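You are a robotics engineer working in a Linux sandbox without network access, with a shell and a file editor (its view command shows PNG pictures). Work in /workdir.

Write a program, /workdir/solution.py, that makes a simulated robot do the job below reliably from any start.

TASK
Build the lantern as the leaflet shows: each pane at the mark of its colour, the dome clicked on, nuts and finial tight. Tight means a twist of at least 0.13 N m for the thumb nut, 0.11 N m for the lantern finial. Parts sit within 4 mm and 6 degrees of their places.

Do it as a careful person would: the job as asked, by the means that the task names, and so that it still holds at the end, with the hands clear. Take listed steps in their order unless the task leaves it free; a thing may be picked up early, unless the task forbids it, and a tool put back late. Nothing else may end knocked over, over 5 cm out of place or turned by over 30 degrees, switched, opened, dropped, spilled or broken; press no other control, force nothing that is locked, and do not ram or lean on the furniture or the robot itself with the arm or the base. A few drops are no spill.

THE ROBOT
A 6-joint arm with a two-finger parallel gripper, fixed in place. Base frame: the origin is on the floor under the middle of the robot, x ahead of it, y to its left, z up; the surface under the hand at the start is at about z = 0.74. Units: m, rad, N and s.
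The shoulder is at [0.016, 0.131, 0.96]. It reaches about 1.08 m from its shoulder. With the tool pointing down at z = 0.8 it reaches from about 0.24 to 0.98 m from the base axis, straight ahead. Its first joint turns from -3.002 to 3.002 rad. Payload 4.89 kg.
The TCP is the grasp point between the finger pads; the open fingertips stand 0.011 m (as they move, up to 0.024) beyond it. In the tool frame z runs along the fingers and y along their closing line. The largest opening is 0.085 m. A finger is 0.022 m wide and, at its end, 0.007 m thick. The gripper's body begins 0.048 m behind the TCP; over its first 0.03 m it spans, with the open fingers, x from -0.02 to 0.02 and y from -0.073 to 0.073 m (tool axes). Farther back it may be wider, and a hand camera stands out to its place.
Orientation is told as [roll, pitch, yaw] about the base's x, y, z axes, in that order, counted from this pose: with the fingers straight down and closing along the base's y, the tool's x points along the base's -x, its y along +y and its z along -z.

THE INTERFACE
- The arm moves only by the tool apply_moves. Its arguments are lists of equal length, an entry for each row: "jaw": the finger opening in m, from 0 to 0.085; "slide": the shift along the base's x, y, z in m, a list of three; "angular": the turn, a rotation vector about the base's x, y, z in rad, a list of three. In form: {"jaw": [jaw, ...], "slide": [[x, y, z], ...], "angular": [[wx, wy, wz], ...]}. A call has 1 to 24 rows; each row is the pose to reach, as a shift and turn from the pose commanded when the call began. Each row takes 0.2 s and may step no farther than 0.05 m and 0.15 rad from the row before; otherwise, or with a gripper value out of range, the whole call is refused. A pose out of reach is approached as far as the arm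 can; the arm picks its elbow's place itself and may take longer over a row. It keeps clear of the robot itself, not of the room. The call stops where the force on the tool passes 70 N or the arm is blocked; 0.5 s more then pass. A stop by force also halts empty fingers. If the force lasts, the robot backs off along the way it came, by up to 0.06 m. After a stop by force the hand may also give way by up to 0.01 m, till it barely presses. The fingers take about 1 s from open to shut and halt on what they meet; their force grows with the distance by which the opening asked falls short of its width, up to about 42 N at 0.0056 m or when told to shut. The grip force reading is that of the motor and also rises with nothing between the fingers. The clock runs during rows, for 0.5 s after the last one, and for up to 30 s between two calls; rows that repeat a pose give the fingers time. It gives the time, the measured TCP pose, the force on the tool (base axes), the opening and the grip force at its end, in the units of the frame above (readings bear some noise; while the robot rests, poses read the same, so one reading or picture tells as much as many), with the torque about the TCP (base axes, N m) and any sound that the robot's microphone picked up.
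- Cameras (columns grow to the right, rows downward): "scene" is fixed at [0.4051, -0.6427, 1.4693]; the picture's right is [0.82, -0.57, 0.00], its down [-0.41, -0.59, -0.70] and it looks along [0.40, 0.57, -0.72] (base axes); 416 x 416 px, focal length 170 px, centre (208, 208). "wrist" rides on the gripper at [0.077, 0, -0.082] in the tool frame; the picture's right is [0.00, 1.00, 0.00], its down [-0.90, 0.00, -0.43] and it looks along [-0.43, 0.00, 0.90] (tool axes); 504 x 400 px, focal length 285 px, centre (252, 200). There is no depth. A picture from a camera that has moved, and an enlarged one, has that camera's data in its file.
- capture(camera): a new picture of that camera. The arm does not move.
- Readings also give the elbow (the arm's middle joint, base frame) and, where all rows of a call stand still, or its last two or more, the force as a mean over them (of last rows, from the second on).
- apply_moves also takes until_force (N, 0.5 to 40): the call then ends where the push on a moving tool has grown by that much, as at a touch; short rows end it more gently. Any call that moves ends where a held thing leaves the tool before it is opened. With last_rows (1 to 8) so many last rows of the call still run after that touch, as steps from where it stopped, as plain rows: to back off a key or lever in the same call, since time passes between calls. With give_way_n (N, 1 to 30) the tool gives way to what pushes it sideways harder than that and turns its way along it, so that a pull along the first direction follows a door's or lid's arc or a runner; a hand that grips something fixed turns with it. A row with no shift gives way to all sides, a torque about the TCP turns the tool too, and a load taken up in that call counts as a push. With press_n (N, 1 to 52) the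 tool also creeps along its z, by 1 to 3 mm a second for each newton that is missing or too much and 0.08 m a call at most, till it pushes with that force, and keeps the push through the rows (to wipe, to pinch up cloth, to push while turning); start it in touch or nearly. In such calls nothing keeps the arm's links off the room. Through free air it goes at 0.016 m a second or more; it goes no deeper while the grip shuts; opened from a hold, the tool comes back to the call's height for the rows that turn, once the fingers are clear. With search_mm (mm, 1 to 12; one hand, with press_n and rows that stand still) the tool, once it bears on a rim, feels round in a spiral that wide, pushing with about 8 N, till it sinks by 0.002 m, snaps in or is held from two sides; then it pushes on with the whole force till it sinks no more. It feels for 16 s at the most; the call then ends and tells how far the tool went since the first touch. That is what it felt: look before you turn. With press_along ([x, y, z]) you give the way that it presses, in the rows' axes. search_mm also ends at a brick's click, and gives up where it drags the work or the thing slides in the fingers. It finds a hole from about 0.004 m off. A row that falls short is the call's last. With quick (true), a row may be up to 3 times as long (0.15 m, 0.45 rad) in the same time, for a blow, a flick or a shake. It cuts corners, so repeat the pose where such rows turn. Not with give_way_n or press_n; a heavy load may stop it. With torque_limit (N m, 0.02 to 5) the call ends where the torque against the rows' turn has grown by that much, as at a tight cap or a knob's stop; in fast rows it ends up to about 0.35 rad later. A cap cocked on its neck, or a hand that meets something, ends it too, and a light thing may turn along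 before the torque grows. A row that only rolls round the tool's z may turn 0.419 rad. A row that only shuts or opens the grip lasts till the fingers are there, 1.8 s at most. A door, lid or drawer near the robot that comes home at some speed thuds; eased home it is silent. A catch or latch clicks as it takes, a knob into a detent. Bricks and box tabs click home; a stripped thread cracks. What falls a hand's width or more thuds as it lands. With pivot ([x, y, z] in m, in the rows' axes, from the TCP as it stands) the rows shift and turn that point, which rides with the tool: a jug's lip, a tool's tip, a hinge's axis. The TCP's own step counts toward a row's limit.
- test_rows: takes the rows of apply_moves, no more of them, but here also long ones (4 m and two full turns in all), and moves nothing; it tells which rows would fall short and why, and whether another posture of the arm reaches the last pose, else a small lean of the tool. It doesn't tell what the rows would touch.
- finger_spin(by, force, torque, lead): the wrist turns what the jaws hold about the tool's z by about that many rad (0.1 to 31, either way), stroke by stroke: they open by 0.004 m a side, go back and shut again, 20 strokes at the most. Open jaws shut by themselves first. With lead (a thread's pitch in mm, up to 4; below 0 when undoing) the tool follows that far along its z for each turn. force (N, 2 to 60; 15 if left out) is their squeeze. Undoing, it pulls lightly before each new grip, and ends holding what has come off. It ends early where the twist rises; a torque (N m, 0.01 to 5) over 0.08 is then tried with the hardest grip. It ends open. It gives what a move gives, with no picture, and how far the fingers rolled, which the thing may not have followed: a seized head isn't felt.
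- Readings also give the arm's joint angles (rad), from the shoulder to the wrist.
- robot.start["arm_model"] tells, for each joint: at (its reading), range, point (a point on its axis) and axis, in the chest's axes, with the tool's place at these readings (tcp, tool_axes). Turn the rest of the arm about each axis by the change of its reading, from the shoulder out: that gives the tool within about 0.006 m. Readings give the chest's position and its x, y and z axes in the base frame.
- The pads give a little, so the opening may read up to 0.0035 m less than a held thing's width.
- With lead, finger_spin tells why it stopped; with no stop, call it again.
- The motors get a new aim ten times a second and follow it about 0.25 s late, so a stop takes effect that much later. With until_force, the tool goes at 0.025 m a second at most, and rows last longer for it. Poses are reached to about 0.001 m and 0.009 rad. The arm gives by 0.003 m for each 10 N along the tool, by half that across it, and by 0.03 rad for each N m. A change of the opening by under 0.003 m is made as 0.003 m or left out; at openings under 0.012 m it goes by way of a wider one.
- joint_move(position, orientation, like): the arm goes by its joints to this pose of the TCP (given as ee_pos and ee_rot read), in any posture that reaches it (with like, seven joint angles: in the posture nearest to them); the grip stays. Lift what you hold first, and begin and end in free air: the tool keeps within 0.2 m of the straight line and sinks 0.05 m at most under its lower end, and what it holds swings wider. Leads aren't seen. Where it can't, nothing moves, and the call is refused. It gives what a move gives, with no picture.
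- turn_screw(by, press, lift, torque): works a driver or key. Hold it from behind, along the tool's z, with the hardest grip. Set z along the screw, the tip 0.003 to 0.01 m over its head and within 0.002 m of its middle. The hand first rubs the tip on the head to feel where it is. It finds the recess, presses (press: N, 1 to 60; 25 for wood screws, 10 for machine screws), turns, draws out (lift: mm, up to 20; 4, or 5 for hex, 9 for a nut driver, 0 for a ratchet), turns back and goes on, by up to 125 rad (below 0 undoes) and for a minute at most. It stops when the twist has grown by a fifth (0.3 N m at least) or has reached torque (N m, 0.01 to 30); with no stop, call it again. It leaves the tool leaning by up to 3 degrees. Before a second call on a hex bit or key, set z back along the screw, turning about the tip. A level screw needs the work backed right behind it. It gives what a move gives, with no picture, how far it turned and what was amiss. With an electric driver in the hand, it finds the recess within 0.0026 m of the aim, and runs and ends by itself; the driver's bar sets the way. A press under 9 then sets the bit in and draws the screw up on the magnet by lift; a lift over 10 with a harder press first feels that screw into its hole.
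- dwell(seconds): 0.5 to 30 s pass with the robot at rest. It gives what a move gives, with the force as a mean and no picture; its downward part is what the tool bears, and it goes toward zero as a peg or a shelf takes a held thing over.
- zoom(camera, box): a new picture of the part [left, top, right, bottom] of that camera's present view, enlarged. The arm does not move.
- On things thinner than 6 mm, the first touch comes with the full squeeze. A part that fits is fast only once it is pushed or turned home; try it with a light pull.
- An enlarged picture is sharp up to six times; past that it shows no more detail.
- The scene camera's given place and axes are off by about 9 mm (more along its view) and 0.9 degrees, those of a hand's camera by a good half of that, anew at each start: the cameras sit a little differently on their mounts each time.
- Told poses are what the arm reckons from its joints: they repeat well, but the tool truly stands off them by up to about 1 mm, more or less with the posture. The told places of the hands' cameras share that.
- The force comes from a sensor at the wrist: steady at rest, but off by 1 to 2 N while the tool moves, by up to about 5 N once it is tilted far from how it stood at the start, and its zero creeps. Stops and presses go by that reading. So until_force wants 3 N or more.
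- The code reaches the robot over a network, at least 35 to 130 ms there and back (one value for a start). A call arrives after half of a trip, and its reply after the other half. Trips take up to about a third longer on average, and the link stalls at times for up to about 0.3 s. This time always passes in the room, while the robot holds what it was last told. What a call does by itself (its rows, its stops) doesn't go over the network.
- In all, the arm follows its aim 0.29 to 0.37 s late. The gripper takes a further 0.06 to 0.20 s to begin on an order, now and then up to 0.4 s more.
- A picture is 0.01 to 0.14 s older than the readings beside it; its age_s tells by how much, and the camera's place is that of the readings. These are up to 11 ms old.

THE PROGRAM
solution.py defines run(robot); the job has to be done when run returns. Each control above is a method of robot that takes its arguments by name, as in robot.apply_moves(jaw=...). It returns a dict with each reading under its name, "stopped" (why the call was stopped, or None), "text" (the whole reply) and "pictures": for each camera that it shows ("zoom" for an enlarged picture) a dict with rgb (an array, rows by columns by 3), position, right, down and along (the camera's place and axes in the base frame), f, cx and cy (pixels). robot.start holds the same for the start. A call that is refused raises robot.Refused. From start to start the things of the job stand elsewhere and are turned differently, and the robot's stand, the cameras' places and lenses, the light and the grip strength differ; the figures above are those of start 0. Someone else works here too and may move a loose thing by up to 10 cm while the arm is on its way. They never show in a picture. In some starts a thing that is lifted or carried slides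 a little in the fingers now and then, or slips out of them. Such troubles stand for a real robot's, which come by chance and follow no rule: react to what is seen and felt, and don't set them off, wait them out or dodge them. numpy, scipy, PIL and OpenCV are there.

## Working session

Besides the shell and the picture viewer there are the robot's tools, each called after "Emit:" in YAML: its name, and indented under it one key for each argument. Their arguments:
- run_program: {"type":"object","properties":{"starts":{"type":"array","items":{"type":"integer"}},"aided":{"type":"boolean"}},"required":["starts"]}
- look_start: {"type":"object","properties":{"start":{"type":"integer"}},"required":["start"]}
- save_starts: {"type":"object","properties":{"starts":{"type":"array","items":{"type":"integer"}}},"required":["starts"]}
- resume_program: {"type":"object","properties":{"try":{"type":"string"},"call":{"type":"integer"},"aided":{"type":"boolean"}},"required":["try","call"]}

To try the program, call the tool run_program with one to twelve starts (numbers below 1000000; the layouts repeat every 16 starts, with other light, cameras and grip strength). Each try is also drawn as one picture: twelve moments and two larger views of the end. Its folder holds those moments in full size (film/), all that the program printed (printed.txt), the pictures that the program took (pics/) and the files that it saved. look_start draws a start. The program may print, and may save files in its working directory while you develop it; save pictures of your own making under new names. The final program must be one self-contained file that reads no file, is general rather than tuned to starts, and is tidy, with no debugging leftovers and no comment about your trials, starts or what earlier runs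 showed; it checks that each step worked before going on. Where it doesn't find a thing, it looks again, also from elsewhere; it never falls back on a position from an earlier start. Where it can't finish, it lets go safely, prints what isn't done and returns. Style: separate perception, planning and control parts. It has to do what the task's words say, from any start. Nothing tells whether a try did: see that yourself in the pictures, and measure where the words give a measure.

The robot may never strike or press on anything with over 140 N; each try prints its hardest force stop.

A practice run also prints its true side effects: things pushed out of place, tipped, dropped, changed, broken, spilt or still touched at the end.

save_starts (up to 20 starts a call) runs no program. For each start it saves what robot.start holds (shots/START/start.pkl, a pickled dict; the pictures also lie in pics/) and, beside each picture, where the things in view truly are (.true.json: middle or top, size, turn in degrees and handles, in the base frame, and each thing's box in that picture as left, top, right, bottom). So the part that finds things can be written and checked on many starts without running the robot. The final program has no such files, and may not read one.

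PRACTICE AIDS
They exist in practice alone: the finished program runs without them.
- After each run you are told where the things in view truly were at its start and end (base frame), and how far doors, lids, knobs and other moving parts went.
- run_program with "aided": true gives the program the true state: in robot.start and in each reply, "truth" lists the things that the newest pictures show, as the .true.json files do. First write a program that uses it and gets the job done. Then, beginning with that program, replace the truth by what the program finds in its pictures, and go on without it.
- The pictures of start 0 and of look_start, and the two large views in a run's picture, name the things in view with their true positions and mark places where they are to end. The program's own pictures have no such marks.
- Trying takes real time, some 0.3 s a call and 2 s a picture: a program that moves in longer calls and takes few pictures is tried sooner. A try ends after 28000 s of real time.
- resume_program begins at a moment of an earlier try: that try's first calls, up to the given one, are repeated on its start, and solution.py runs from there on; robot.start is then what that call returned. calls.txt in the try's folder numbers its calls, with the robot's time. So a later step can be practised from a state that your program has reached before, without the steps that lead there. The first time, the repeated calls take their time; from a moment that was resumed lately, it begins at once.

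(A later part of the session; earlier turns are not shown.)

Emit:
run_program:
  starts: [96,99,101,103,105,107,108,111]

```text
start 96: the program ran to its end; ended at 278 s after 167 calls; force stops 0; side effects: none; picture: runs/049_start96/film.png
truly, at the start (base frame, m): lantern cage middle [0.722, 0.36, 0.807], turned -88.0 degrees; lantern pane middle [0.506, 0.696, 0.798], turned 11.0 degrees; lantern pane middle [0.52, 0.626, 0.798], turned 11.0 degrees; lantern pane middle [0.533, 0.555, 0.798], turned 11.0 degrees; lantern pane middle [0.547, 0.484, 0.798], turned 11.0 degrees; lantern pane middle [0.78, 0.747, 0.798], turned 21.0 degrees; lantern pane middle [0.806, 0.68, 0.798], turned 21.0 degrees; lantern pane middle [0.833, 0.613, 0.798], turned 21.0 degrees; lantern pane middle [0.859, 0.546, 0.798], turned 21.0 degrees; candle holder middle [0.892, 0.349, 0.774], turned 17.0 degrees; short candle middle [0.875, 0.405, 0.769], turned -165.0 degrees; lantern crown middle [0.452, 0.228, 0.75], turned 19.0 degrees; lantern bead middle [0.633, -0.043, 0.752], turned -38.0 degrees; thumb nut middle [0.564, 0.049, 0.751], turned 30.0 degrees; thumb nut middle [0.606, -0.144, 0.751], turned -13.0 degrees; thumb nut middle [0.733, -0.006, 0.751], turned 25.0 degrees
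truly, at the end (base frame, m): lantern cage middle [0.722, 0.36, 0.807], turned -88.0 degrees; lantern pane middle [0.506, 0.696, 0.798], turned 11.0 degrees; lantern pane middle [0.52, 0.626, 0.798], turned 11.0 degrees; lantern pane middle [0.533, 0.555, 0.798], turned 11.0 degrees; lantern pane middle [0.547, 0.484, 0.798], turned 11.0 degrees; lantern pane middle [0.78, 0.747, 0.798], turned 21.0 degrees; lantern pane middle [0.806, 0.68, 0.798], turned 21.0 degrees; lantern pane middle [0.833, 0.613, 0.798], turned 21.0 degrees; lantern pane middle [0.859, 0.546, 0.798], turned 21.0 degrees; candle holder middle [0.865, 0.409, 0.756], turned 18.0 degrees; short candle middle [0.935, 0.463, 0.75], turned -166.0 degrees; lantern crown middle [0.452, 0.228, 0.75], turned 19.0 degrees; lantern bead middle [0.633, -0.043, 0.752], turned -38.0 degrees; thumb nut middle [0.564, 0.049, 0.751], turned 30.0 degrees; lantern dome middle [0.733, 0.107, 0.804], turned -123.0 degrees; pane holder middle [0.526, 0.59, 0.755], turned -79.0 degrees
Stopped: no candle holder is to be seen. Not done: candle holder, candle, pane 1, pane 2, pane 3, pane 4, pane 5, pane 6, pane 7, pane 8, crown, thumb nut 1, thumb nut 2, thumb nut 3, thumb nut 4, dome, bead, finial.

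start 99: the program ran to its end; ended at 1717 s after 548 calls; force stops 0; side effects: none; picture: runs/049_start99/film.png
truly, at the start (base frame, m): lantern cage middle [0.589, 0.354, 0.807], turned -108.0 degrees; lantern pane middle [0.57, 0.74, 0.798], turned 2.0 degrees; lantern pane middle [0.572, 0.668, 0.798], turned 2.0 degrees; lantern pane middle [0.574, 0.596, 0.798], turned 2.0 degrees; lantern pane middle [0.577, 0.524, 0.798], turned 2.0 degrees; lantern pane middle [0.678, 0.653, 0.798], turned -8.0 degrees; lantern pane middle [0.668, 0.582, 0.798], turned -8.0 degrees; candle holder middle [0.389, 0.395, 0.774], turned -170.0 degrees; short candle middle [0.892, -0.072, 0.769], turned -36.0 degrees; lantern crown middle [0.578, 0.12, 0.75], turned -83.0 degrees; lantern bead middle [0.723, -0.01, 0.752], turned 133.0 degrees; thumb nut middle [0.54, -0.041, 0.751], turned -102.0 degrees; thumb nut middle [0.359, 0.036, 0.751], turned -159.0 degrees; thumb nut middle [0.635, -0.008, 0.751], turned 168.0 degrees; lantern dome middle [0.917, 0.097, 0.804], turned 164.0 degrees; lantern finial middle [0.587, -0.072, 0.752], turned -26.0 degrees
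truly, at the end (base frame, m): lantern cage middle [0.588, 0.353, 0.807], turned -108.0 degrees; lantern pane middle [0.622, 0.288, 0.81], turned -63.0 degrees; lantern pane middle [0.522, 0.32, 0.81], turned -153.0 degrees; lantern pane middle [0.565, 0.283, 0.81], turned -108.0 degrees; lantern crown middle [0.589, 0.354, 0.872], turned -108.0 degrees; lantern bead middle [0.589, 0.354, 0.974], turned 176.0 degrees; thumb nut middle [0.507, 0.347, 0.878], turned -79.0 degrees; thumb nut middle [0.581, 0.434, 0.878], turned -43.0 degrees; thumb nut middle [0.595, 0.272, 0.878], turned -152.0 degrees; thumb nut middle [0.669, 0.36, 0.878], turned -155.0 degrees; lantern dome middle [0.589, 0.354, 0.931], turned -168.0 degrees; lantern finial middle [0.589, 0.354, 1.004], turned 159.0 degrees

start 101: the program ran to its end; ended at 1664 s after 507 calls; force stops 0; side effects: none; picture: runs/049_start101/film.png
truly, at the start (base frame, m): lantern cage middle [0.597, 0.103, 0.807], turned -11.0 degrees; lantern pane middle [0.565, 0.486, 0.798], turned 8.0 degrees; lantern pane middle [0.576, 0.414, 0.798], turned 8.0 degrees; lantern pane middle [0.586, 0.343, 0.798], turned 8.0 degrees; lantern pane middle [0.597, 0.272, 0.798], turned 8.0 degrees; lantern pane middle [0.814, 0.538, 0.798], turned -10.0 degrees; lantern pane middle [0.802, 0.467, 0.798], turned -10.0 degrees; lantern pane middle [0.79, 0.396, 0.798], turned -10.0 degrees; lantern pane middle [0.778, 0.325, 0.798], turned -10.0 degrees; candle holder middle [0.753, 0.202, 0.774], turned 154.0 degrees; short candle middle [0.666, -0.032, 0.769], turned -162.0 degrees; lantern crown middle [0.494, -0.129, 0.75], turned -102.0 degrees; lantern dome middle [0.824, -0.042, 0.804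], turned -110.0 degrees; pane holder middle [0.581, 0.379, 0.755], turned -82.0 degrees
truly, at the end (base frame, m): lantern cage middle [0.596, 0.104, 0.807], turned -11.0 degrees; lantern pane middle [0.523, 0.117, 0.81], turned -11.0 degrees; lantern pane middle [0.555, 0.165, 0.81], turned -56.0 degrees; lantern pane middle [0.61, 0.177, 0.81], turned -101.0 degrees; lantern crown middle [0.596, 0.103, 0.872], turned -101.0 degrees; lantern bead middle [0.597, 0.104, 0.974], turned -74.0 degrees; thumb nut middle [0.517, 0.087, 0.878], turned -132.0 degrees; thumb nut middle [0.58, 0.183, 0.878], turned 110.0 degrees; thumb nut middle [0.676, 0.12, 0.878], turned -140.0 degrees; thumb nut middle [0.612, 0.024, 0.878], turned 110.0 degrees; lantern dome middle [0.596, 0.103, 0.931], turned -91.0 degrees; lantern finial middle [0.596, 0.103, 1.004], turned 171.0 degrees

start 103: the program ran to its end; ended at 1624 s after 482 calls; force stops 0; side effects: none; picture: runs/049_start103/film.png
truly, at the start (base frame, m): lantern cage middle [0.61, 0.025, 0.807], turned -177.0 degrees; lantern pane middle [0.619, 0.437, 0.798], turned -19.0 degrees; lantern pane middle [0.596, 0.369, 0.798], turned -19.0 degrees; lantern pane middle [0.572, 0.301, 0.798], turned -19.0 degrees; lantern pane middle [0.549, 0.233, 0.798], turned -19.0 degrees; lantern pane middle [0.734, 0.471, 0.798], turned -2.0 degrees; lantern pane middle [0.732, 0.399, 0.798], turned -2.0 degrees; lantern pane middle [0.73, 0.327, 0.798], turned -2.0 degrees; lantern pane middle [0.728, 0.255, 0.798], turned -2.0 degrees; candle holder middle [0.781, 0.159, 0.774], turned -162.0 degrees; short candle middle [0.781, -0.433, 0.769], turned 125.0 degrees; lantern crown middle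 [0.667, -0.194, 0.75], turned -84.0 degrees; lantern bead middle [0.853, 0.029, 0.752], turned 44.0 degrees; lantern dome middle [0.847, -0.151, 0.804], turned -99.0 degrees; pane holder middle [0.584, 0.335, 0.755], turned -109.0 degrees; pane holder middle [0.731, 0.363, 0.755], turned -92.0 degrees
truly, at the end (base frame, m): lantern cage middle [0.61, 0.025, 0.807], turned -177.0 degrees; lantern pane middle [0.555, 0.074, 0.81], turned -42.0 degrees; lantern pane middle [0.607, 0.099, 0.81], turned -87.0 degrees; lantern pane middle [0.536, 0.022, 0.81], turned -177.0 degrees; lantern crown middle [0.611, 0.025, 0.872], turned -87.0 degrees; lantern bead middle [0.612, 0.025, 0.974], turned 47.0 degrees; thumb nut middle [0.683, 0.06, 0.878], turned 79.0 degrees; thumb nut middle [0.537, -0.01, 0.878], turned -67.0 degrees; thumb nut middle [0.645, -0.049, 0.878], turned -60.0 degrees; thumb nut middle [0.575, 0.098, 0.878], turned 117.0 degrees; lantern dome middle [0.611, 0.025, 0.931], turned -96.0 degrees; lantern finial middle [0.611, 0.025, 1.004], turned 66.0 degrees

start 105: the program ran to its end; ended at 1692 s after 526 calls; force stops 0; side effects: none; picture: runs/049_start105/film.png
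truly, at the start (base frame, m): lantern cage middle [0.696, 0.364, 0.807], turned 85.0 degrees; lantern pane middle [0.473, 0.695, 0.798], turned 6.0 degrees; lantern pane middle [0.481, 0.624, 0.798], turned 6.0 degrees; lantern pane middle [0.488, 0.552, 0.798], turned 6.0 degrees; lantern pane middle [0.495, 0.481, 0.798], turned 6.0 degrees; lantern pane middle [0.596, 0.773, 0.798], turned 19.0 degrees; lantern pane middle [0.619, 0.705, 0.798], turned 19.0 degrees; lantern pane middle [0.642, 0.637, 0.798], turned 19.0 degrees; lantern pane middle [0.665, 0.569, 0.798], turned 19.0 degrees; candle holder middle [0.802, 0.571, 0.774], turned -58.0 degrees; short candle middle [0.748, 0.585, 0.769], turned -179.0 degrees; lantern crown middle [0.558, 0.114, 0.75], turned -110.0 degrees; lantern bead middle [0.488, -0.038, 0.752], turned -90.0 degrees; thumb nut middle [0.6, -0.06, 0.751], turned 52.0 degrees; thumb nut middle [0.557, -0.139, 0.751], turned -26.0 degrees; thumb nut middle [0.602, -0.104, 0.751], turned 154.0 degrees
truly, at the end (base frame, m): lantern cage middle [0.696, 0.364, 0.807], turned 85.0 degrees; lantern pane middle [0.648, 0.421, 0.81], turned -50.0 degrees; lantern pane middle [0.703, 0.438, 0.81], turned -95.0 degrees; lantern pane middle [0.622, 0.37, 0.81], turned -5.0 degrees; lantern crown middle [0.696, 0.364, 0.872], turned -95.0 degrees; lantern bead middle [0.696, 0.365, 0.974], turned -35.0 degrees; thumb nut middle [0.619, 0.34, 0.878], turned 100.0 degrees; thumb nut middle [0.672, 0.442, 0.878], turned 37.0 degrees; thumb nut middle [0.72, 0.287, 0.878], turned 145.0 degrees; thumb nut middle [0.773, 0.389, 0.878], turned -172.0 degrees; lantern dome middle [0.696, 0.364, 0.931], turned 125.0 degrees; lantern finial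 middle [0.696, 0.364, 1.004], turned -167.0 degrees; leaflet middle [0.971, 0.398, 0.873], turned -90.0 degrees

start 107: the program ran to its end; ended at 1774 s after 552 calls; force stops 0; side effects: none; picture: runs/049_start107/film.png
truly, at the start (base frame, m): lantern cage middle [0.637, 0.384, 0.807], turned -98.0 degrees; lantern pane middle [0.472, 0.722, 0.798], turned -15.0 degrees; lantern pane middle [0.454, 0.652, 0.798], turned -15.0 degrees; lantern pane middle [0.435, 0.582, 0.798], turned -15.0 degrees; lantern pane middle [0.417, 0.513, 0.798], turned -15.0 degrees; lantern pane middle [0.792, 0.76, 0.798], turned -18.0 degrees; lantern pane middle [0.769, 0.691, 0.798], turned -18.0 degrees; lantern pane middle [0.747, 0.623, 0.798], turned -18.0 degrees; lantern pane middle [0.724, 0.555, 0.798], turned -18.0 degrees; candle holder middle [0.559, 0.519, 0.774], turned -12.0 degrees; short candle middle [0.449, 0.429, 0.769], turned -177.0 degrees; lantern crown middle [0.511, 0.161, 0.75], turned -103.0 degrees; lantern bead middle [0.799, 0.006, 0.752], turned -129.0 degrees; thumb nut middle [0.623, -0.029, 0.751], turned 179.0 degrees; thumb nut middle [0.5, 0.017, 0.751], turned -43.0 degrees; thumb nut middle [0.556, -0.012, 0.751], turned -137.0 degrees
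truly, at the end (base frame, m): lantern cage middle [0.637, 0.384, 0.807], turned -98.0 degrees; lantern pane middle [0.593, 0.445, 0.81], turned -54.0 degrees; lantern pane middle [0.576, 0.34, 0.81], turned -143.0 degrees; lantern pane middle [0.563, 0.395, 0.81], turned -8.0 degrees; lantern crown middle [0.637, 0.385, 0.872], turned -98.0 degrees; lantern bead middle [0.638, 0.385, 0.974], turned -76.0 degrees; thumb nut middle [0.656, 0.306, 0.878], turned -133.0 degrees; thumb nut middle [0.617, 0.463, 0.878], turned -1.0 degrees; thumb nut middle [0.558, 0.365, 0.878], turned -121.0 degrees; thumb nut middle [0.715, 0.404, 0.878], turned 67.0 degrees; lantern dome middle [0.637, 0.385, 0.931], turned -98.0 degrees; lantern finial middle [0.637, 0.385, 1.004], turned 162.0 degrees

start 108: the program ran to its end; ended at 1751 s after 543 calls; force stops 0; side effects: none; picture: runs/049_start108/film.png
truly, at the start (base frame, m): lantern cage middle [0.35, 0.558, 0.807], turned -129.0 degrees; lantern pane middle [-0.035, 0.725, 0.798], turned 61.0 degrees; lantern pane middle [0.028, 0.69, 0.798], turned 61.0 degrees; lantern pane middle [0.091, 0.656, 0.798], turned 61.0 degrees; lantern pane middle [0.154, 0.621, 0.798], turned 61.0 degrees; lantern pane middle [0.089, 0.892, 0.798], turned 37.0 degrees; lantern pane middle [0.133, 0.835, 0.798], turned 37.0 degrees; lantern pane middle [0.176, 0.777, 0.798], turned 37.0 degrees; lantern pane middle [0.219, 0.72, 0.798], turned 37.0 degrees; candle holder middle [0.407, 0.888, 0.774], turned 74.0 degrees; short candle middle [0.276, 0.387, 0.769], turned 47.0 degrees; lantern crown middle [0.543, 0.4, 0.75], turned 40.0 degrees; thumb nut middle [0.61, 0.292, 0.751], turned -24.0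 degrees; thumb nut middle [0.708, 0.26, 0.751], turned -113.0 degrees; lantern dome middle [0.564, 0.63, 0.804], turned -45.0 degrees; pane holder middle [0.06, 0.673, 0.755], turned -29.0 degrees
truly, at the end (base frame, m): lantern cage middle [0.349, 0.558, 0.807], turned -129.0 degrees; lantern pane middle [0.275, 0.55, 0.81], turned 6.0 degrees; lantern pane middle [0.291, 0.605, 0.81], turned -39.0 degrees; lantern pane middle [0.302, 0.501, 0.81], turned -129.0 degrees; lantern crown middle [0.349, 0.557, 0.872], turned 51.0 degrees; lantern bead middle [0.349, 0.557, 0.974], turned 42.0 degrees; thumb nut middle [0.372, 0.636, 0.878], turned 112.0 degrees; thumb nut middle [0.271, 0.581, 0.878], turned -27.0 degrees; thumb nut middle [0.427, 0.535, 0.878], turned -70.0 degrees; thumb nut middle [0.326, 0.48, 0.878], turned -97.0 degrees; lantern dome middle [0.349, 0.557, 0.931], turned -34.0 degrees; lantern finial middle [0.349, 0.557, 1.004], turned 59.0 degrees

start 111: the program ran to its end; ended at 1933 s after 643 calls; force stops 0; side effects: none; picture: runs/049_start111/film.png
truly, at the start (base frame, m): lantern cage middle [0.761, 0.449, 0.807], turned 90.0 degrees; lantern pane middle [0.52, 0.818, 0.798], turned 18.0 degrees; lantern pane middle [0.542, 0.75, 0.798], turned 18.0 degrees; lantern pane middle [0.563, 0.681, 0.798], turned 18.0 degrees; lantern pane middle [0.585, 0.612, 0.798], turned 18.0 degrees; lantern pane middle [0.716, 0.689, 0.798], turned -8.0 degrees; lantern pane middle [0.707, 0.618, 0.798], turned -8.0 degrees; candle holder middle [0.81, 0.647, 0.774], turned 22.0 degrees; short candle middle [0.76, 0.321, 0.769], turned 37.0 degrees; lantern crown middle [0.48, 0.339, 0.75], turned 37.0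 degrees; thumb nut middle [0.53, 0.027, 0.751], turned -143.0 degrees; thumb nut middle [0.598, 0.069, 0.751], turned -167.0 degrees; lantern dome middle [0.883, 0.216, 0.804], turned -5.0 degrees
truly, at the end (base frame, m): lantern cage middle [0.733, 0.435, 0.807], turned 91.0 degrees; lantern pane middle [0.681, 0.382, 0.81], turned -134.0 degrees; lantern pane middle [0.659, 0.433, 0.81], turned 1.0 degrees; lantern pane middle [0.733, 0.36, 0.81], turned -89.0 degrees; lantern crown middle [0.732, 0.434, 0.872], turned 1.0 degrees; lantern bead middle [0.732, 0.434, 0.974], turned 128.0 degrees; thumb nut middle [0.7, 0.509, 0.878], turned -54.0 degrees; thumb nut middle [0.658, 0.402, 0.878], turned -171.0 degrees; thumb nut middle [0.807, 0.467, 0.878], turned -79.0 degrees; thumb nut middle [0.765, 0.36, 0.878], turned -72.0 degrees; lantern dome middle [0.732, 0.434, 0.931], turned 11.0 degrees; lantern finial middle [0.732, 0.434, 1.004], turned 54.0 degrees
```

```bash
cd /workdir; ls; ls runs | tail -20; wc -l src/*.py; cat dev/tr.sh
```

```text
build.sh
dev
pics
runs
shots
solution.py
src
start0
041_start86
041_start88
041_start90
041_start93
041_start94
042_start93
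043_start93
044_start93
045_start93
046_start93
047_start93
048_start93
049_start101
049_start103
049_start105
049_start107
049_start108
049_start111
049_start96
049_start99
   157 src/a_common.py
   205 src/a_models.py
   494 src/b_find.py
   420 src/b_view.py
    95 src/c_kin.py
   346 src/c_plan.py
   120 src/d_hand.py
   534 src/e_job.py
   152 src/f_steps.py
  2523 total
#!/bin/bash
# short trace of the last batch: tr.sh [pattern] [run prefix]
cd /workdir/runs; P=${2:-$(ls | tail -1 | cut -d_ -f1)}
for d in ${P}*; do echo "== $d: $(grep -- '---' $d/trace.txt | tail -1)"; grep -E "${1:-TROUBLE|END|Error|stop:|False|heard  [^s]|WRONG|SEARCH|found|DRAG|KIT [01]|lean [1-9].*w [^2]}" $d/trace.txt | cut -c1-170 | grep -v 'spin False' | head -${3:-25}; done
```

```bash
cd /workdir; cat runs/049_start96/trace.txt 2>/dev/null | cut -c1-220 | tail -80; ls runs/049_start96
```

```text
[0] --- t=0 []
[52]   refit rack [-0.7  0.   0. ] r[0. 0. 0.] 1.00 131
[54]   refit rack [-3.2 -1.8  0. ] r[0.  0.  0.1] 1.00 136
[54] KIT 20 of 20
[54] --- t=100 [(0, 'cage')]
[54] --- t=100 [(1, 'candle holder')]
[54]   grasp candle holder [0.891 0.35  0.74 ] lean 0 w 32
[57]   refit candle holder [ 1.3 -0.1  0. ] r[0. 0. 0.] 0.91 417
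[64]   hold candle holder [-0.1 -0.6  0. ] r[ 0. -0. -0.] 0.86 468 w30.7
[66] TROUBLE a part slipped out of the fingers
[69]   refit candle holder [-5.9 -3.3  0. ] r[0. 0. 0.] 0.05 19
[69]   shows candle holder False
[71]   refit candle holder [4.7 1.  0. ] r[0. 0. 0.] 0.06 24
[71]   shows candle holder False
[71]   SEARCH candle holder
[100] TROUBLE the candle holder is nowhere to be seen
[122] TROUBLE no candle holder is to be seen
[144] TROUBLE no candle holder is to be seen
[166] TROUBLE no candle holder is to be seen
[167] END
calls.txt
film
film.png
fits.pkl
log.pkl
pics
printed.txt
solution.py
state_0.pkl
state_54.pkl
trace.txt
```

```bash
cd /workdir; cat src/a_common.py src/a_models.py
```

```text
"""Builds the lantern as its leaflet shows: candle holder, candle, eight panes,
crown, four nuts, dome, bead and finial.

Parts of this file: geometry and part models, perception, planning, control,
and the steps of the job. Poses are 4 x 4 matrices in the base frame; units are
m, rad and N.
"""
import re
from dataclasses import dataclass, replace
from functools import cached_property, partial
from itertools import islice, product

import cv2
import numpy as np
from scipy import ndimage
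from scipy.optimize import linear_sum_assignment
from scipy.spatial import ConvexHull, cKDTree
from scipy.spatial.transform import Rotation

MM = 1e-3
DEG = np.pi / 180
UP = np.array([0.0, 0.0, 1.0])


class Trouble(Exception):
    """A step did not work."""


class Impasse(Exception):
    """A step did not work, and trying again would not help."""


# ======================================================================
# Geometry
# ======================================================================

def unit(v):
    return v / np.maximum(np.linalg.norm(v, axis=-1, keepdims=True), 1e-12)


def wrap(angle, period=2 * np.pi):
    return (angle + period / 2) % period - period / 2


def level(angle):
    """The level unit vector of that bearing."""
    return np.array([np.cos(angle), np.sin(angle), 0.0])


def bearing(v):
    return np.arctan2(v[1], v[0])


def rotation(vector):
    return Rotation.from_rotvec(vector).as_matrix()


def rotation_vector(matrix):
    return Rotation.from_matrix(matrix).as_rotvec()


def rotation_between(a, b):
    """The shortest rotation vector that takes direction a to direction b."""
    axis = np.cross(a, b)
    return unit(axis) * np.arctan2(np.linalg.norm(axis), a @ b)


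def pose(position=(0, 0, 0), axes=None):
    result = np.eye(4)
    result[:3, 3] = position
    if axes is not None:
        result[:3, :3] = axes
    return result


def standing(position, yaw=0.0):
    return pose(position, rotation(UP * yaw))


def shifted(p, shift):
    return pose(p[:3, 3] + shift, p[:3, :3])


def drawn_back(tool, distance):
    return shifted(tool, -distance * tool[:3, 2])


def inverse(p):
    return pose(-p[:3, :3].T @ p[:3, 3], p[:3, :3].T)


def transform(p, points):
    return np.asarray(points) @ p[:3, :3].T + p[:3, 3]


def lean_of(p):
    """The angle between a pose's z axis and the vertical."""
    return np.arccos(np.clip(p[2, 2], -1, 1))


def blend(a, b, share):
    turn = rotation_vector(b[:3, :3] @ a[:3, :3].T)
    return pose(a[:3, 3] + share * (b[:3, 3] - a[:3, 3]), rotation(share * turn) @ a[:3, :3])


def apart(a, b):
    """How far two poses differ, with a turn counted at 0.15 m from its axis."""
    turn = rotation_vector(b[:3, :3] @ a[:3, :3].T)
    return max(np.linalg.norm(b[:3, 3] - a[:3, 3]), 0.15 * np.linalg.norm(turn))


def straight(a, b, step=0.02):
    """Poses on the straight way from a to b."""
    return [blend(a, b, share) for share in np.linspace(0, 1, 2 + int(apart(a, b) / step))]


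FINGERS_DOWN = np.diag([-1.0, 1.0, -1.0])


def tool_axes(yaw, lean=0.0):
    """Fingers down at this yaw, then leant about their closing line so that
    they point ahead (away from the camera's side) by that angle."""
    return rotation(UP * yaw) @ rotation([0, -lean, 0]) @ FINGERS_DOWN


def circle(radius, z=0.0, centre=(0.0, 0.0), count=48, phase=0.0):
    a = phase + np.arange(count) * 2 * np.pi / count
    return np.stack([centre[0] + radius * np.cos(a), centre[1] + radius * np.sin(a),
                     np.full(count, z)], axis=1)


def box(xs, ys, zs):
    return np.array([[x, y, z] for x in xs for y in ys for z in zs], float)


def planes_of(solid):
    """The faces of a convex solid, as rows of outward normal and offset."""
    return thinned(ConvexHull(solid).equations, 1e-4)


def is_hidden(points, eye, solids_planes):
    """For each point, whether its line to the eye runs through one of these convex solids."""
    hidden = np.zeros(len(points), bool)
    for planes in solids_planes:
        outside = points @ planes[:, :3].T + planes[:, 3] + 0.15 * MM
        rate = (eye - points) @ planes[:, :3].T
        crossing = -outside / np.where(abs(rate) < 1e-9, 1e-9, rate)
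        enters = np.where(rate < -1e-9, crossing, 0).max(axis=1)
        leaves = np.where(rate > -1e-9, crossing, 1).min(axis=1)
        hidden |= enters < leaves
    return hidden


def thinned(points, spacing):
    return points[np.unique(np.round(points / spacing).astype(int), axis=0, return_index=True)[1]]


# ======================================================================
# Models of the parts and of the hand
# ======================================================================

@dataclass(eq=False)
class Shape:
    """A part as a union of convex solids, with its origin in the middle of its foot."""
    name: str
    finish: str
    solids: list
    creases: tuple = ()     # lines along which its surface folds
    windows: tuple = ()     # pairs of rims between which the background shows
    is_round: bool = True
    grip: tuple = None      # in mm: width, height of the pads' hold, how far the tips go past it
    tilts: tuple = (90 * DEG,)      # of its axis, when it lies on its side

    @cached_property
    def vertices(self):
        return np.vstack(self.solids)

    @cached_property
    def height(self):
        return self.vertices[:, 2].max()

    @cached_property
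    def radius(self):
        return np.linalg.norm(self.vertices[:, :2], axis=1).max()

    @cached_property
    def planes(self):
        return [planes_of(solid) for solid in self.solids]

    @cached_property
    def surface(self):
        """Points all over the part, some 4 mm apart."""
        points = []
        for solid in self.solids:
            for a, b, c in solid[ConvexHull(solid).simplices]:
                count = 2 + int(max(np.linalg.norm(b - a), np.linalg.norm(c - a)) / (3 * MM))
                u, v = np.mgrid[0:1:count * 1j, 0:1:count * 1j].reshape(2, -1, 1)
                points.append((a + u * (b - a) + v * (c - a))[(u + v <= 1.001)[:, 0]])
        return thinned(np.vstack(points), 4 * MM)


def turned(*pieces):
    """Solids of revolution, each from its (radius, height) pairs in mm."""
    return [np.vstack([circle(r * MM, z * MM) for r, z in piece]) for piece in pieces]


def rims(*circles, centre=(0, 0)):
    """Closed level circles from their (radius, height) in mm."""
    return [circle(r * MM, z * MM, centre, 96)[np.r_[0:96, 0]] for r, z in circles]


def slab(length_x, length_y, foot, top):
    return box((-length_x / 2, length_x / 2), (-length_y / 2, length_y / 2), (foot, top)) * MM


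def disc(radius, foot, top, centre=(0, 0), count=48, phase=0.0):
    return np.vstack([circle(radius * MM, z * MM, centre, count, phase) for z in (foot, top)])


# The cage: side k faces k * 45 degrees; a post stands between each two sides,
# and every other post has a stud.
SIDE_COLOURS = ("red", "green", "yellow", "blue") * 2
FLOOR_HEIGHT = 20 * MM
POST_HEIGHT, POST_WIDTH = 122 * MM, 23 * MM
STUD_HEIGHT = 135 * MM
SLOT_RADIUS = 74.2 * MM
MARKS = ((63.8 * MM, 5.7 * MM, 16 * MM), (83.8 * MM, 3.2 * MM, 18 * MM))  # radius, half sizes
POSTS = [81.5 * MM * level((22.5 + 45 * k) * DEG) for k in range(8)]
STUDS = POSTS[::2]
THREAD_PITCH_MM = 0.8

RACK_POCKETS = np.array([-108, -36, 36, 108]) * MM
RACK_FLOOR, RACK_HEIGHT, RACK_WALL = 8 * MM, 30 * MM, 19 * MM
CROWN_PLATE, COLLAR_RADIUS = 4 * MM, 47.5 * MM
SOCKET_DEPTH = 9 * MM
CUP_FLOOR = 50 * MM

CAGE = Shape("cage", "brass", [disc(95.8, 0, 20, count=8, phase=22.5 * DEG)]
             + [disc(10, 20, 122, post, 12) for post in POSTS], is_round=False)
STUD = Shape("stud", "steel", turned([(2.5, 0), (2.5, 31.8), (1.55, 33)]), rims((1.55, 33)))
# The sides of the crown's plate mirror the table, so its top face alone is modelled.
CROWN = Shape("crown", "brass", [disc(78, 3.7, 4, count=96), disc(49, 4, 20, count=96)]
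              + [disc(9 if k % 2 else 12, 3.7, 4, post, 32) for k, post in enumerate(POSTS)],
              rims((49, 20), (46, 20)) + [rims((3.4, 4), centre=stud)[0] for stud in STUDS],
              windows=[np.split(disc(46, 0, 20, count=96), 2)], is_round=False)
RACK = Shape("rack", "wood", [slab(56, 288, 0, 8), slab(19, 288, 8, 30)], is_round=False)
RACK_LOAD = slab(12, 290, 30, 112)      # the room that a rack's panes may take
PANE = Shape("pane", "glass", [slab(4, 52, 0, 100)], is_round=False, grip=(4, 90, 12))
PANE_END_FOR_END = pose(PANE.height * UP, rotation([np.pi, 0, 0]))
HOLDER = Shape("candle holder", "brass", turned(
    [(16.5, 0), (16.5, 11.5), (6, 18)], [(6, 18), (6, 40)], [(6, 40), (16, 46), (16, 68)]),
    rims((16.5, 11.5), (16, 68), (12.3, 68)), grip=(32, 59, 8))
CANDLE = Shape("candle", "wax", turned([(10.25, 0), (10.25, 54), (3, 58)]),
               rims((10.25, 54)), grip=(20.5, 44, 10))
NUT = Shape("thumb nut", "brass", turned([(10, 0), (10, 13), (9.2, 17), (4, 23)]),
            rims((10, 13), (4, 23)), grip=(20, 9, 6))
BEAD = Shape("bead", "green", turned([(9, 0), (14, 7), (14, 17), (9, 24)]),
             rims((9, 0), (4.4, 0), (9, 24), (4.4, 24)), grip=(28, 12, 7), tilts=(90 * DEG, 56 * DEG))
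FINIAL = Shape("finial", "brass", turned([(10, 0), (12, 3), (12, 13), (7, 21)], [(7, 21), (1, 36)]),
               rims((12, 13)), grip=(24, 9, 6), tilts=(90 * DEG, 115 * DEG))
DOME = Shape("dome", "brass", turned(
    [(54.5, 0), (54.5, 12)],
    [(53, 12), (56, 19), (58.7, 30), (56.8, 37), (50.6, 48), (36, 60), (19, 68)],
    [(19, 68), (11, 76)], [(11, 76), (11, 96)], [(2.5, 96), (2.5, 127.6), (1.55, 128.8)]),
    rims((11, 96)), grip=(22, 87, 8))


SMALL_PARTS = (HOLDER, CANDLE, NUT, BEAD, FINIAL)
KIT = [CROWN, DOME, RACK, RACK, HOLDER, CANDLE, BEAD, FINIAL] + [NUT] * 4
NOMINAL_TABLE_HEIGHT = 0.74


@dataclass(eq=False)
class Thing:
    """One part and where it is."""
    shape: Shape
    pose: np.ndarray
    colour: str = None
    seat: "Thing" = None    # what carries it: a rack or the cage

    @property
    def position(self):
        return self.pose[:3, 3]

    @property
    def middle(self):
        return transform(self.pose, self.shape.height / 2 * UP)

    @property
    def vertices(self):
        return transform(self.pose, self.shape.vertices)

    @property
    def yaw(self):
        return bearing(self.pose[:3, 0])

    @property
    def upright(self):
        return lean_of(self.pose) < 20 * DEG

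    @property
    def solids(self):
        return [transform(self.pose, solid) for solid in self.shape.solids]

    @property
    def root(self):
        """The thing on the table that carries this one, or this one itself."""
        return self.seat.root if self.seat else self

    def __str__(self):
        return f"{self.colour} {self.shape.name}" if self.colour else self.shape.name


def surround(thing, margin):
    """Points round a thing, that far from it."""
    return np.vstack([thing.vertices + shift for shift in circle(margin, count=4)])


def pocket_pose(rack, index):
    return rack.pose @ pose([0, RACK_POCKETS[index], RACK_FLOOR])


def slot_pose(cage, side):
    angle = side * 45 * DEG
    return cage.pose @ standing(SLOT_RADIUS * level(angle) + FLOOR_HEIGHT * UP, angle)


def stud_poses(cage):
    return [cage.pose @ pose(stud + (STUD_HEIGHT - STUD.height) * UP) for stud in STUDS]


def resting(shape, point, direction, tilt):
    """The pose of a part that touches the table with its foot's middle above the point
    and its axis tilted in that direction."""
    axes = rotation(UP * direction) @ rotation([0, tilt, 0])
    return pose(point - (shape.vertices @ axes[2]).min() * UP, axes)


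# The hand camera's nominal place in the tool frame; its axes are right, down, along.
CAMERA_MOUNT = pose([0.077, 0.0, -0.0808],
                    rotation([0, -25.49 * DEG, 0]) @ rotation(UP * 90 * DEG))
PAD_HALF_WIDTH = 11 * MM


def fingertip_depth(opening):
    """How far the fingertips stand beyond the TCP; they swing on links."""
    link = 57 * MM
    return 24 * MM - link + np.sqrt(link ** 2 - (opening / 2 - 6 * MM) ** 2)


def finger_solids(opening):
    """Pads, their backs and their links, in the tool frame."""
    y, tip = opening / 2 / MM, fingertip_depth(opening) / MM
    one_side = [
        box((-11, 11), (y, y + 7), (tip - 38, tip)),
        box((-8, 8), (y + 7, y + 14), (tip - 38, tip - 9)),
        np.vstack([box((-14, 14), (y, y + 20), [tip - 34]),
                   box((-20, 20), (0.3 * y, 62 + 0.26 * y), [-50]),
                   box((-14, 14), [56 + 0.4 * y], [-33 - 0.25 * y])])]
    return [solid * [MM, side * MM, MM] for solid in one_side for side in (-1, 1)]
```

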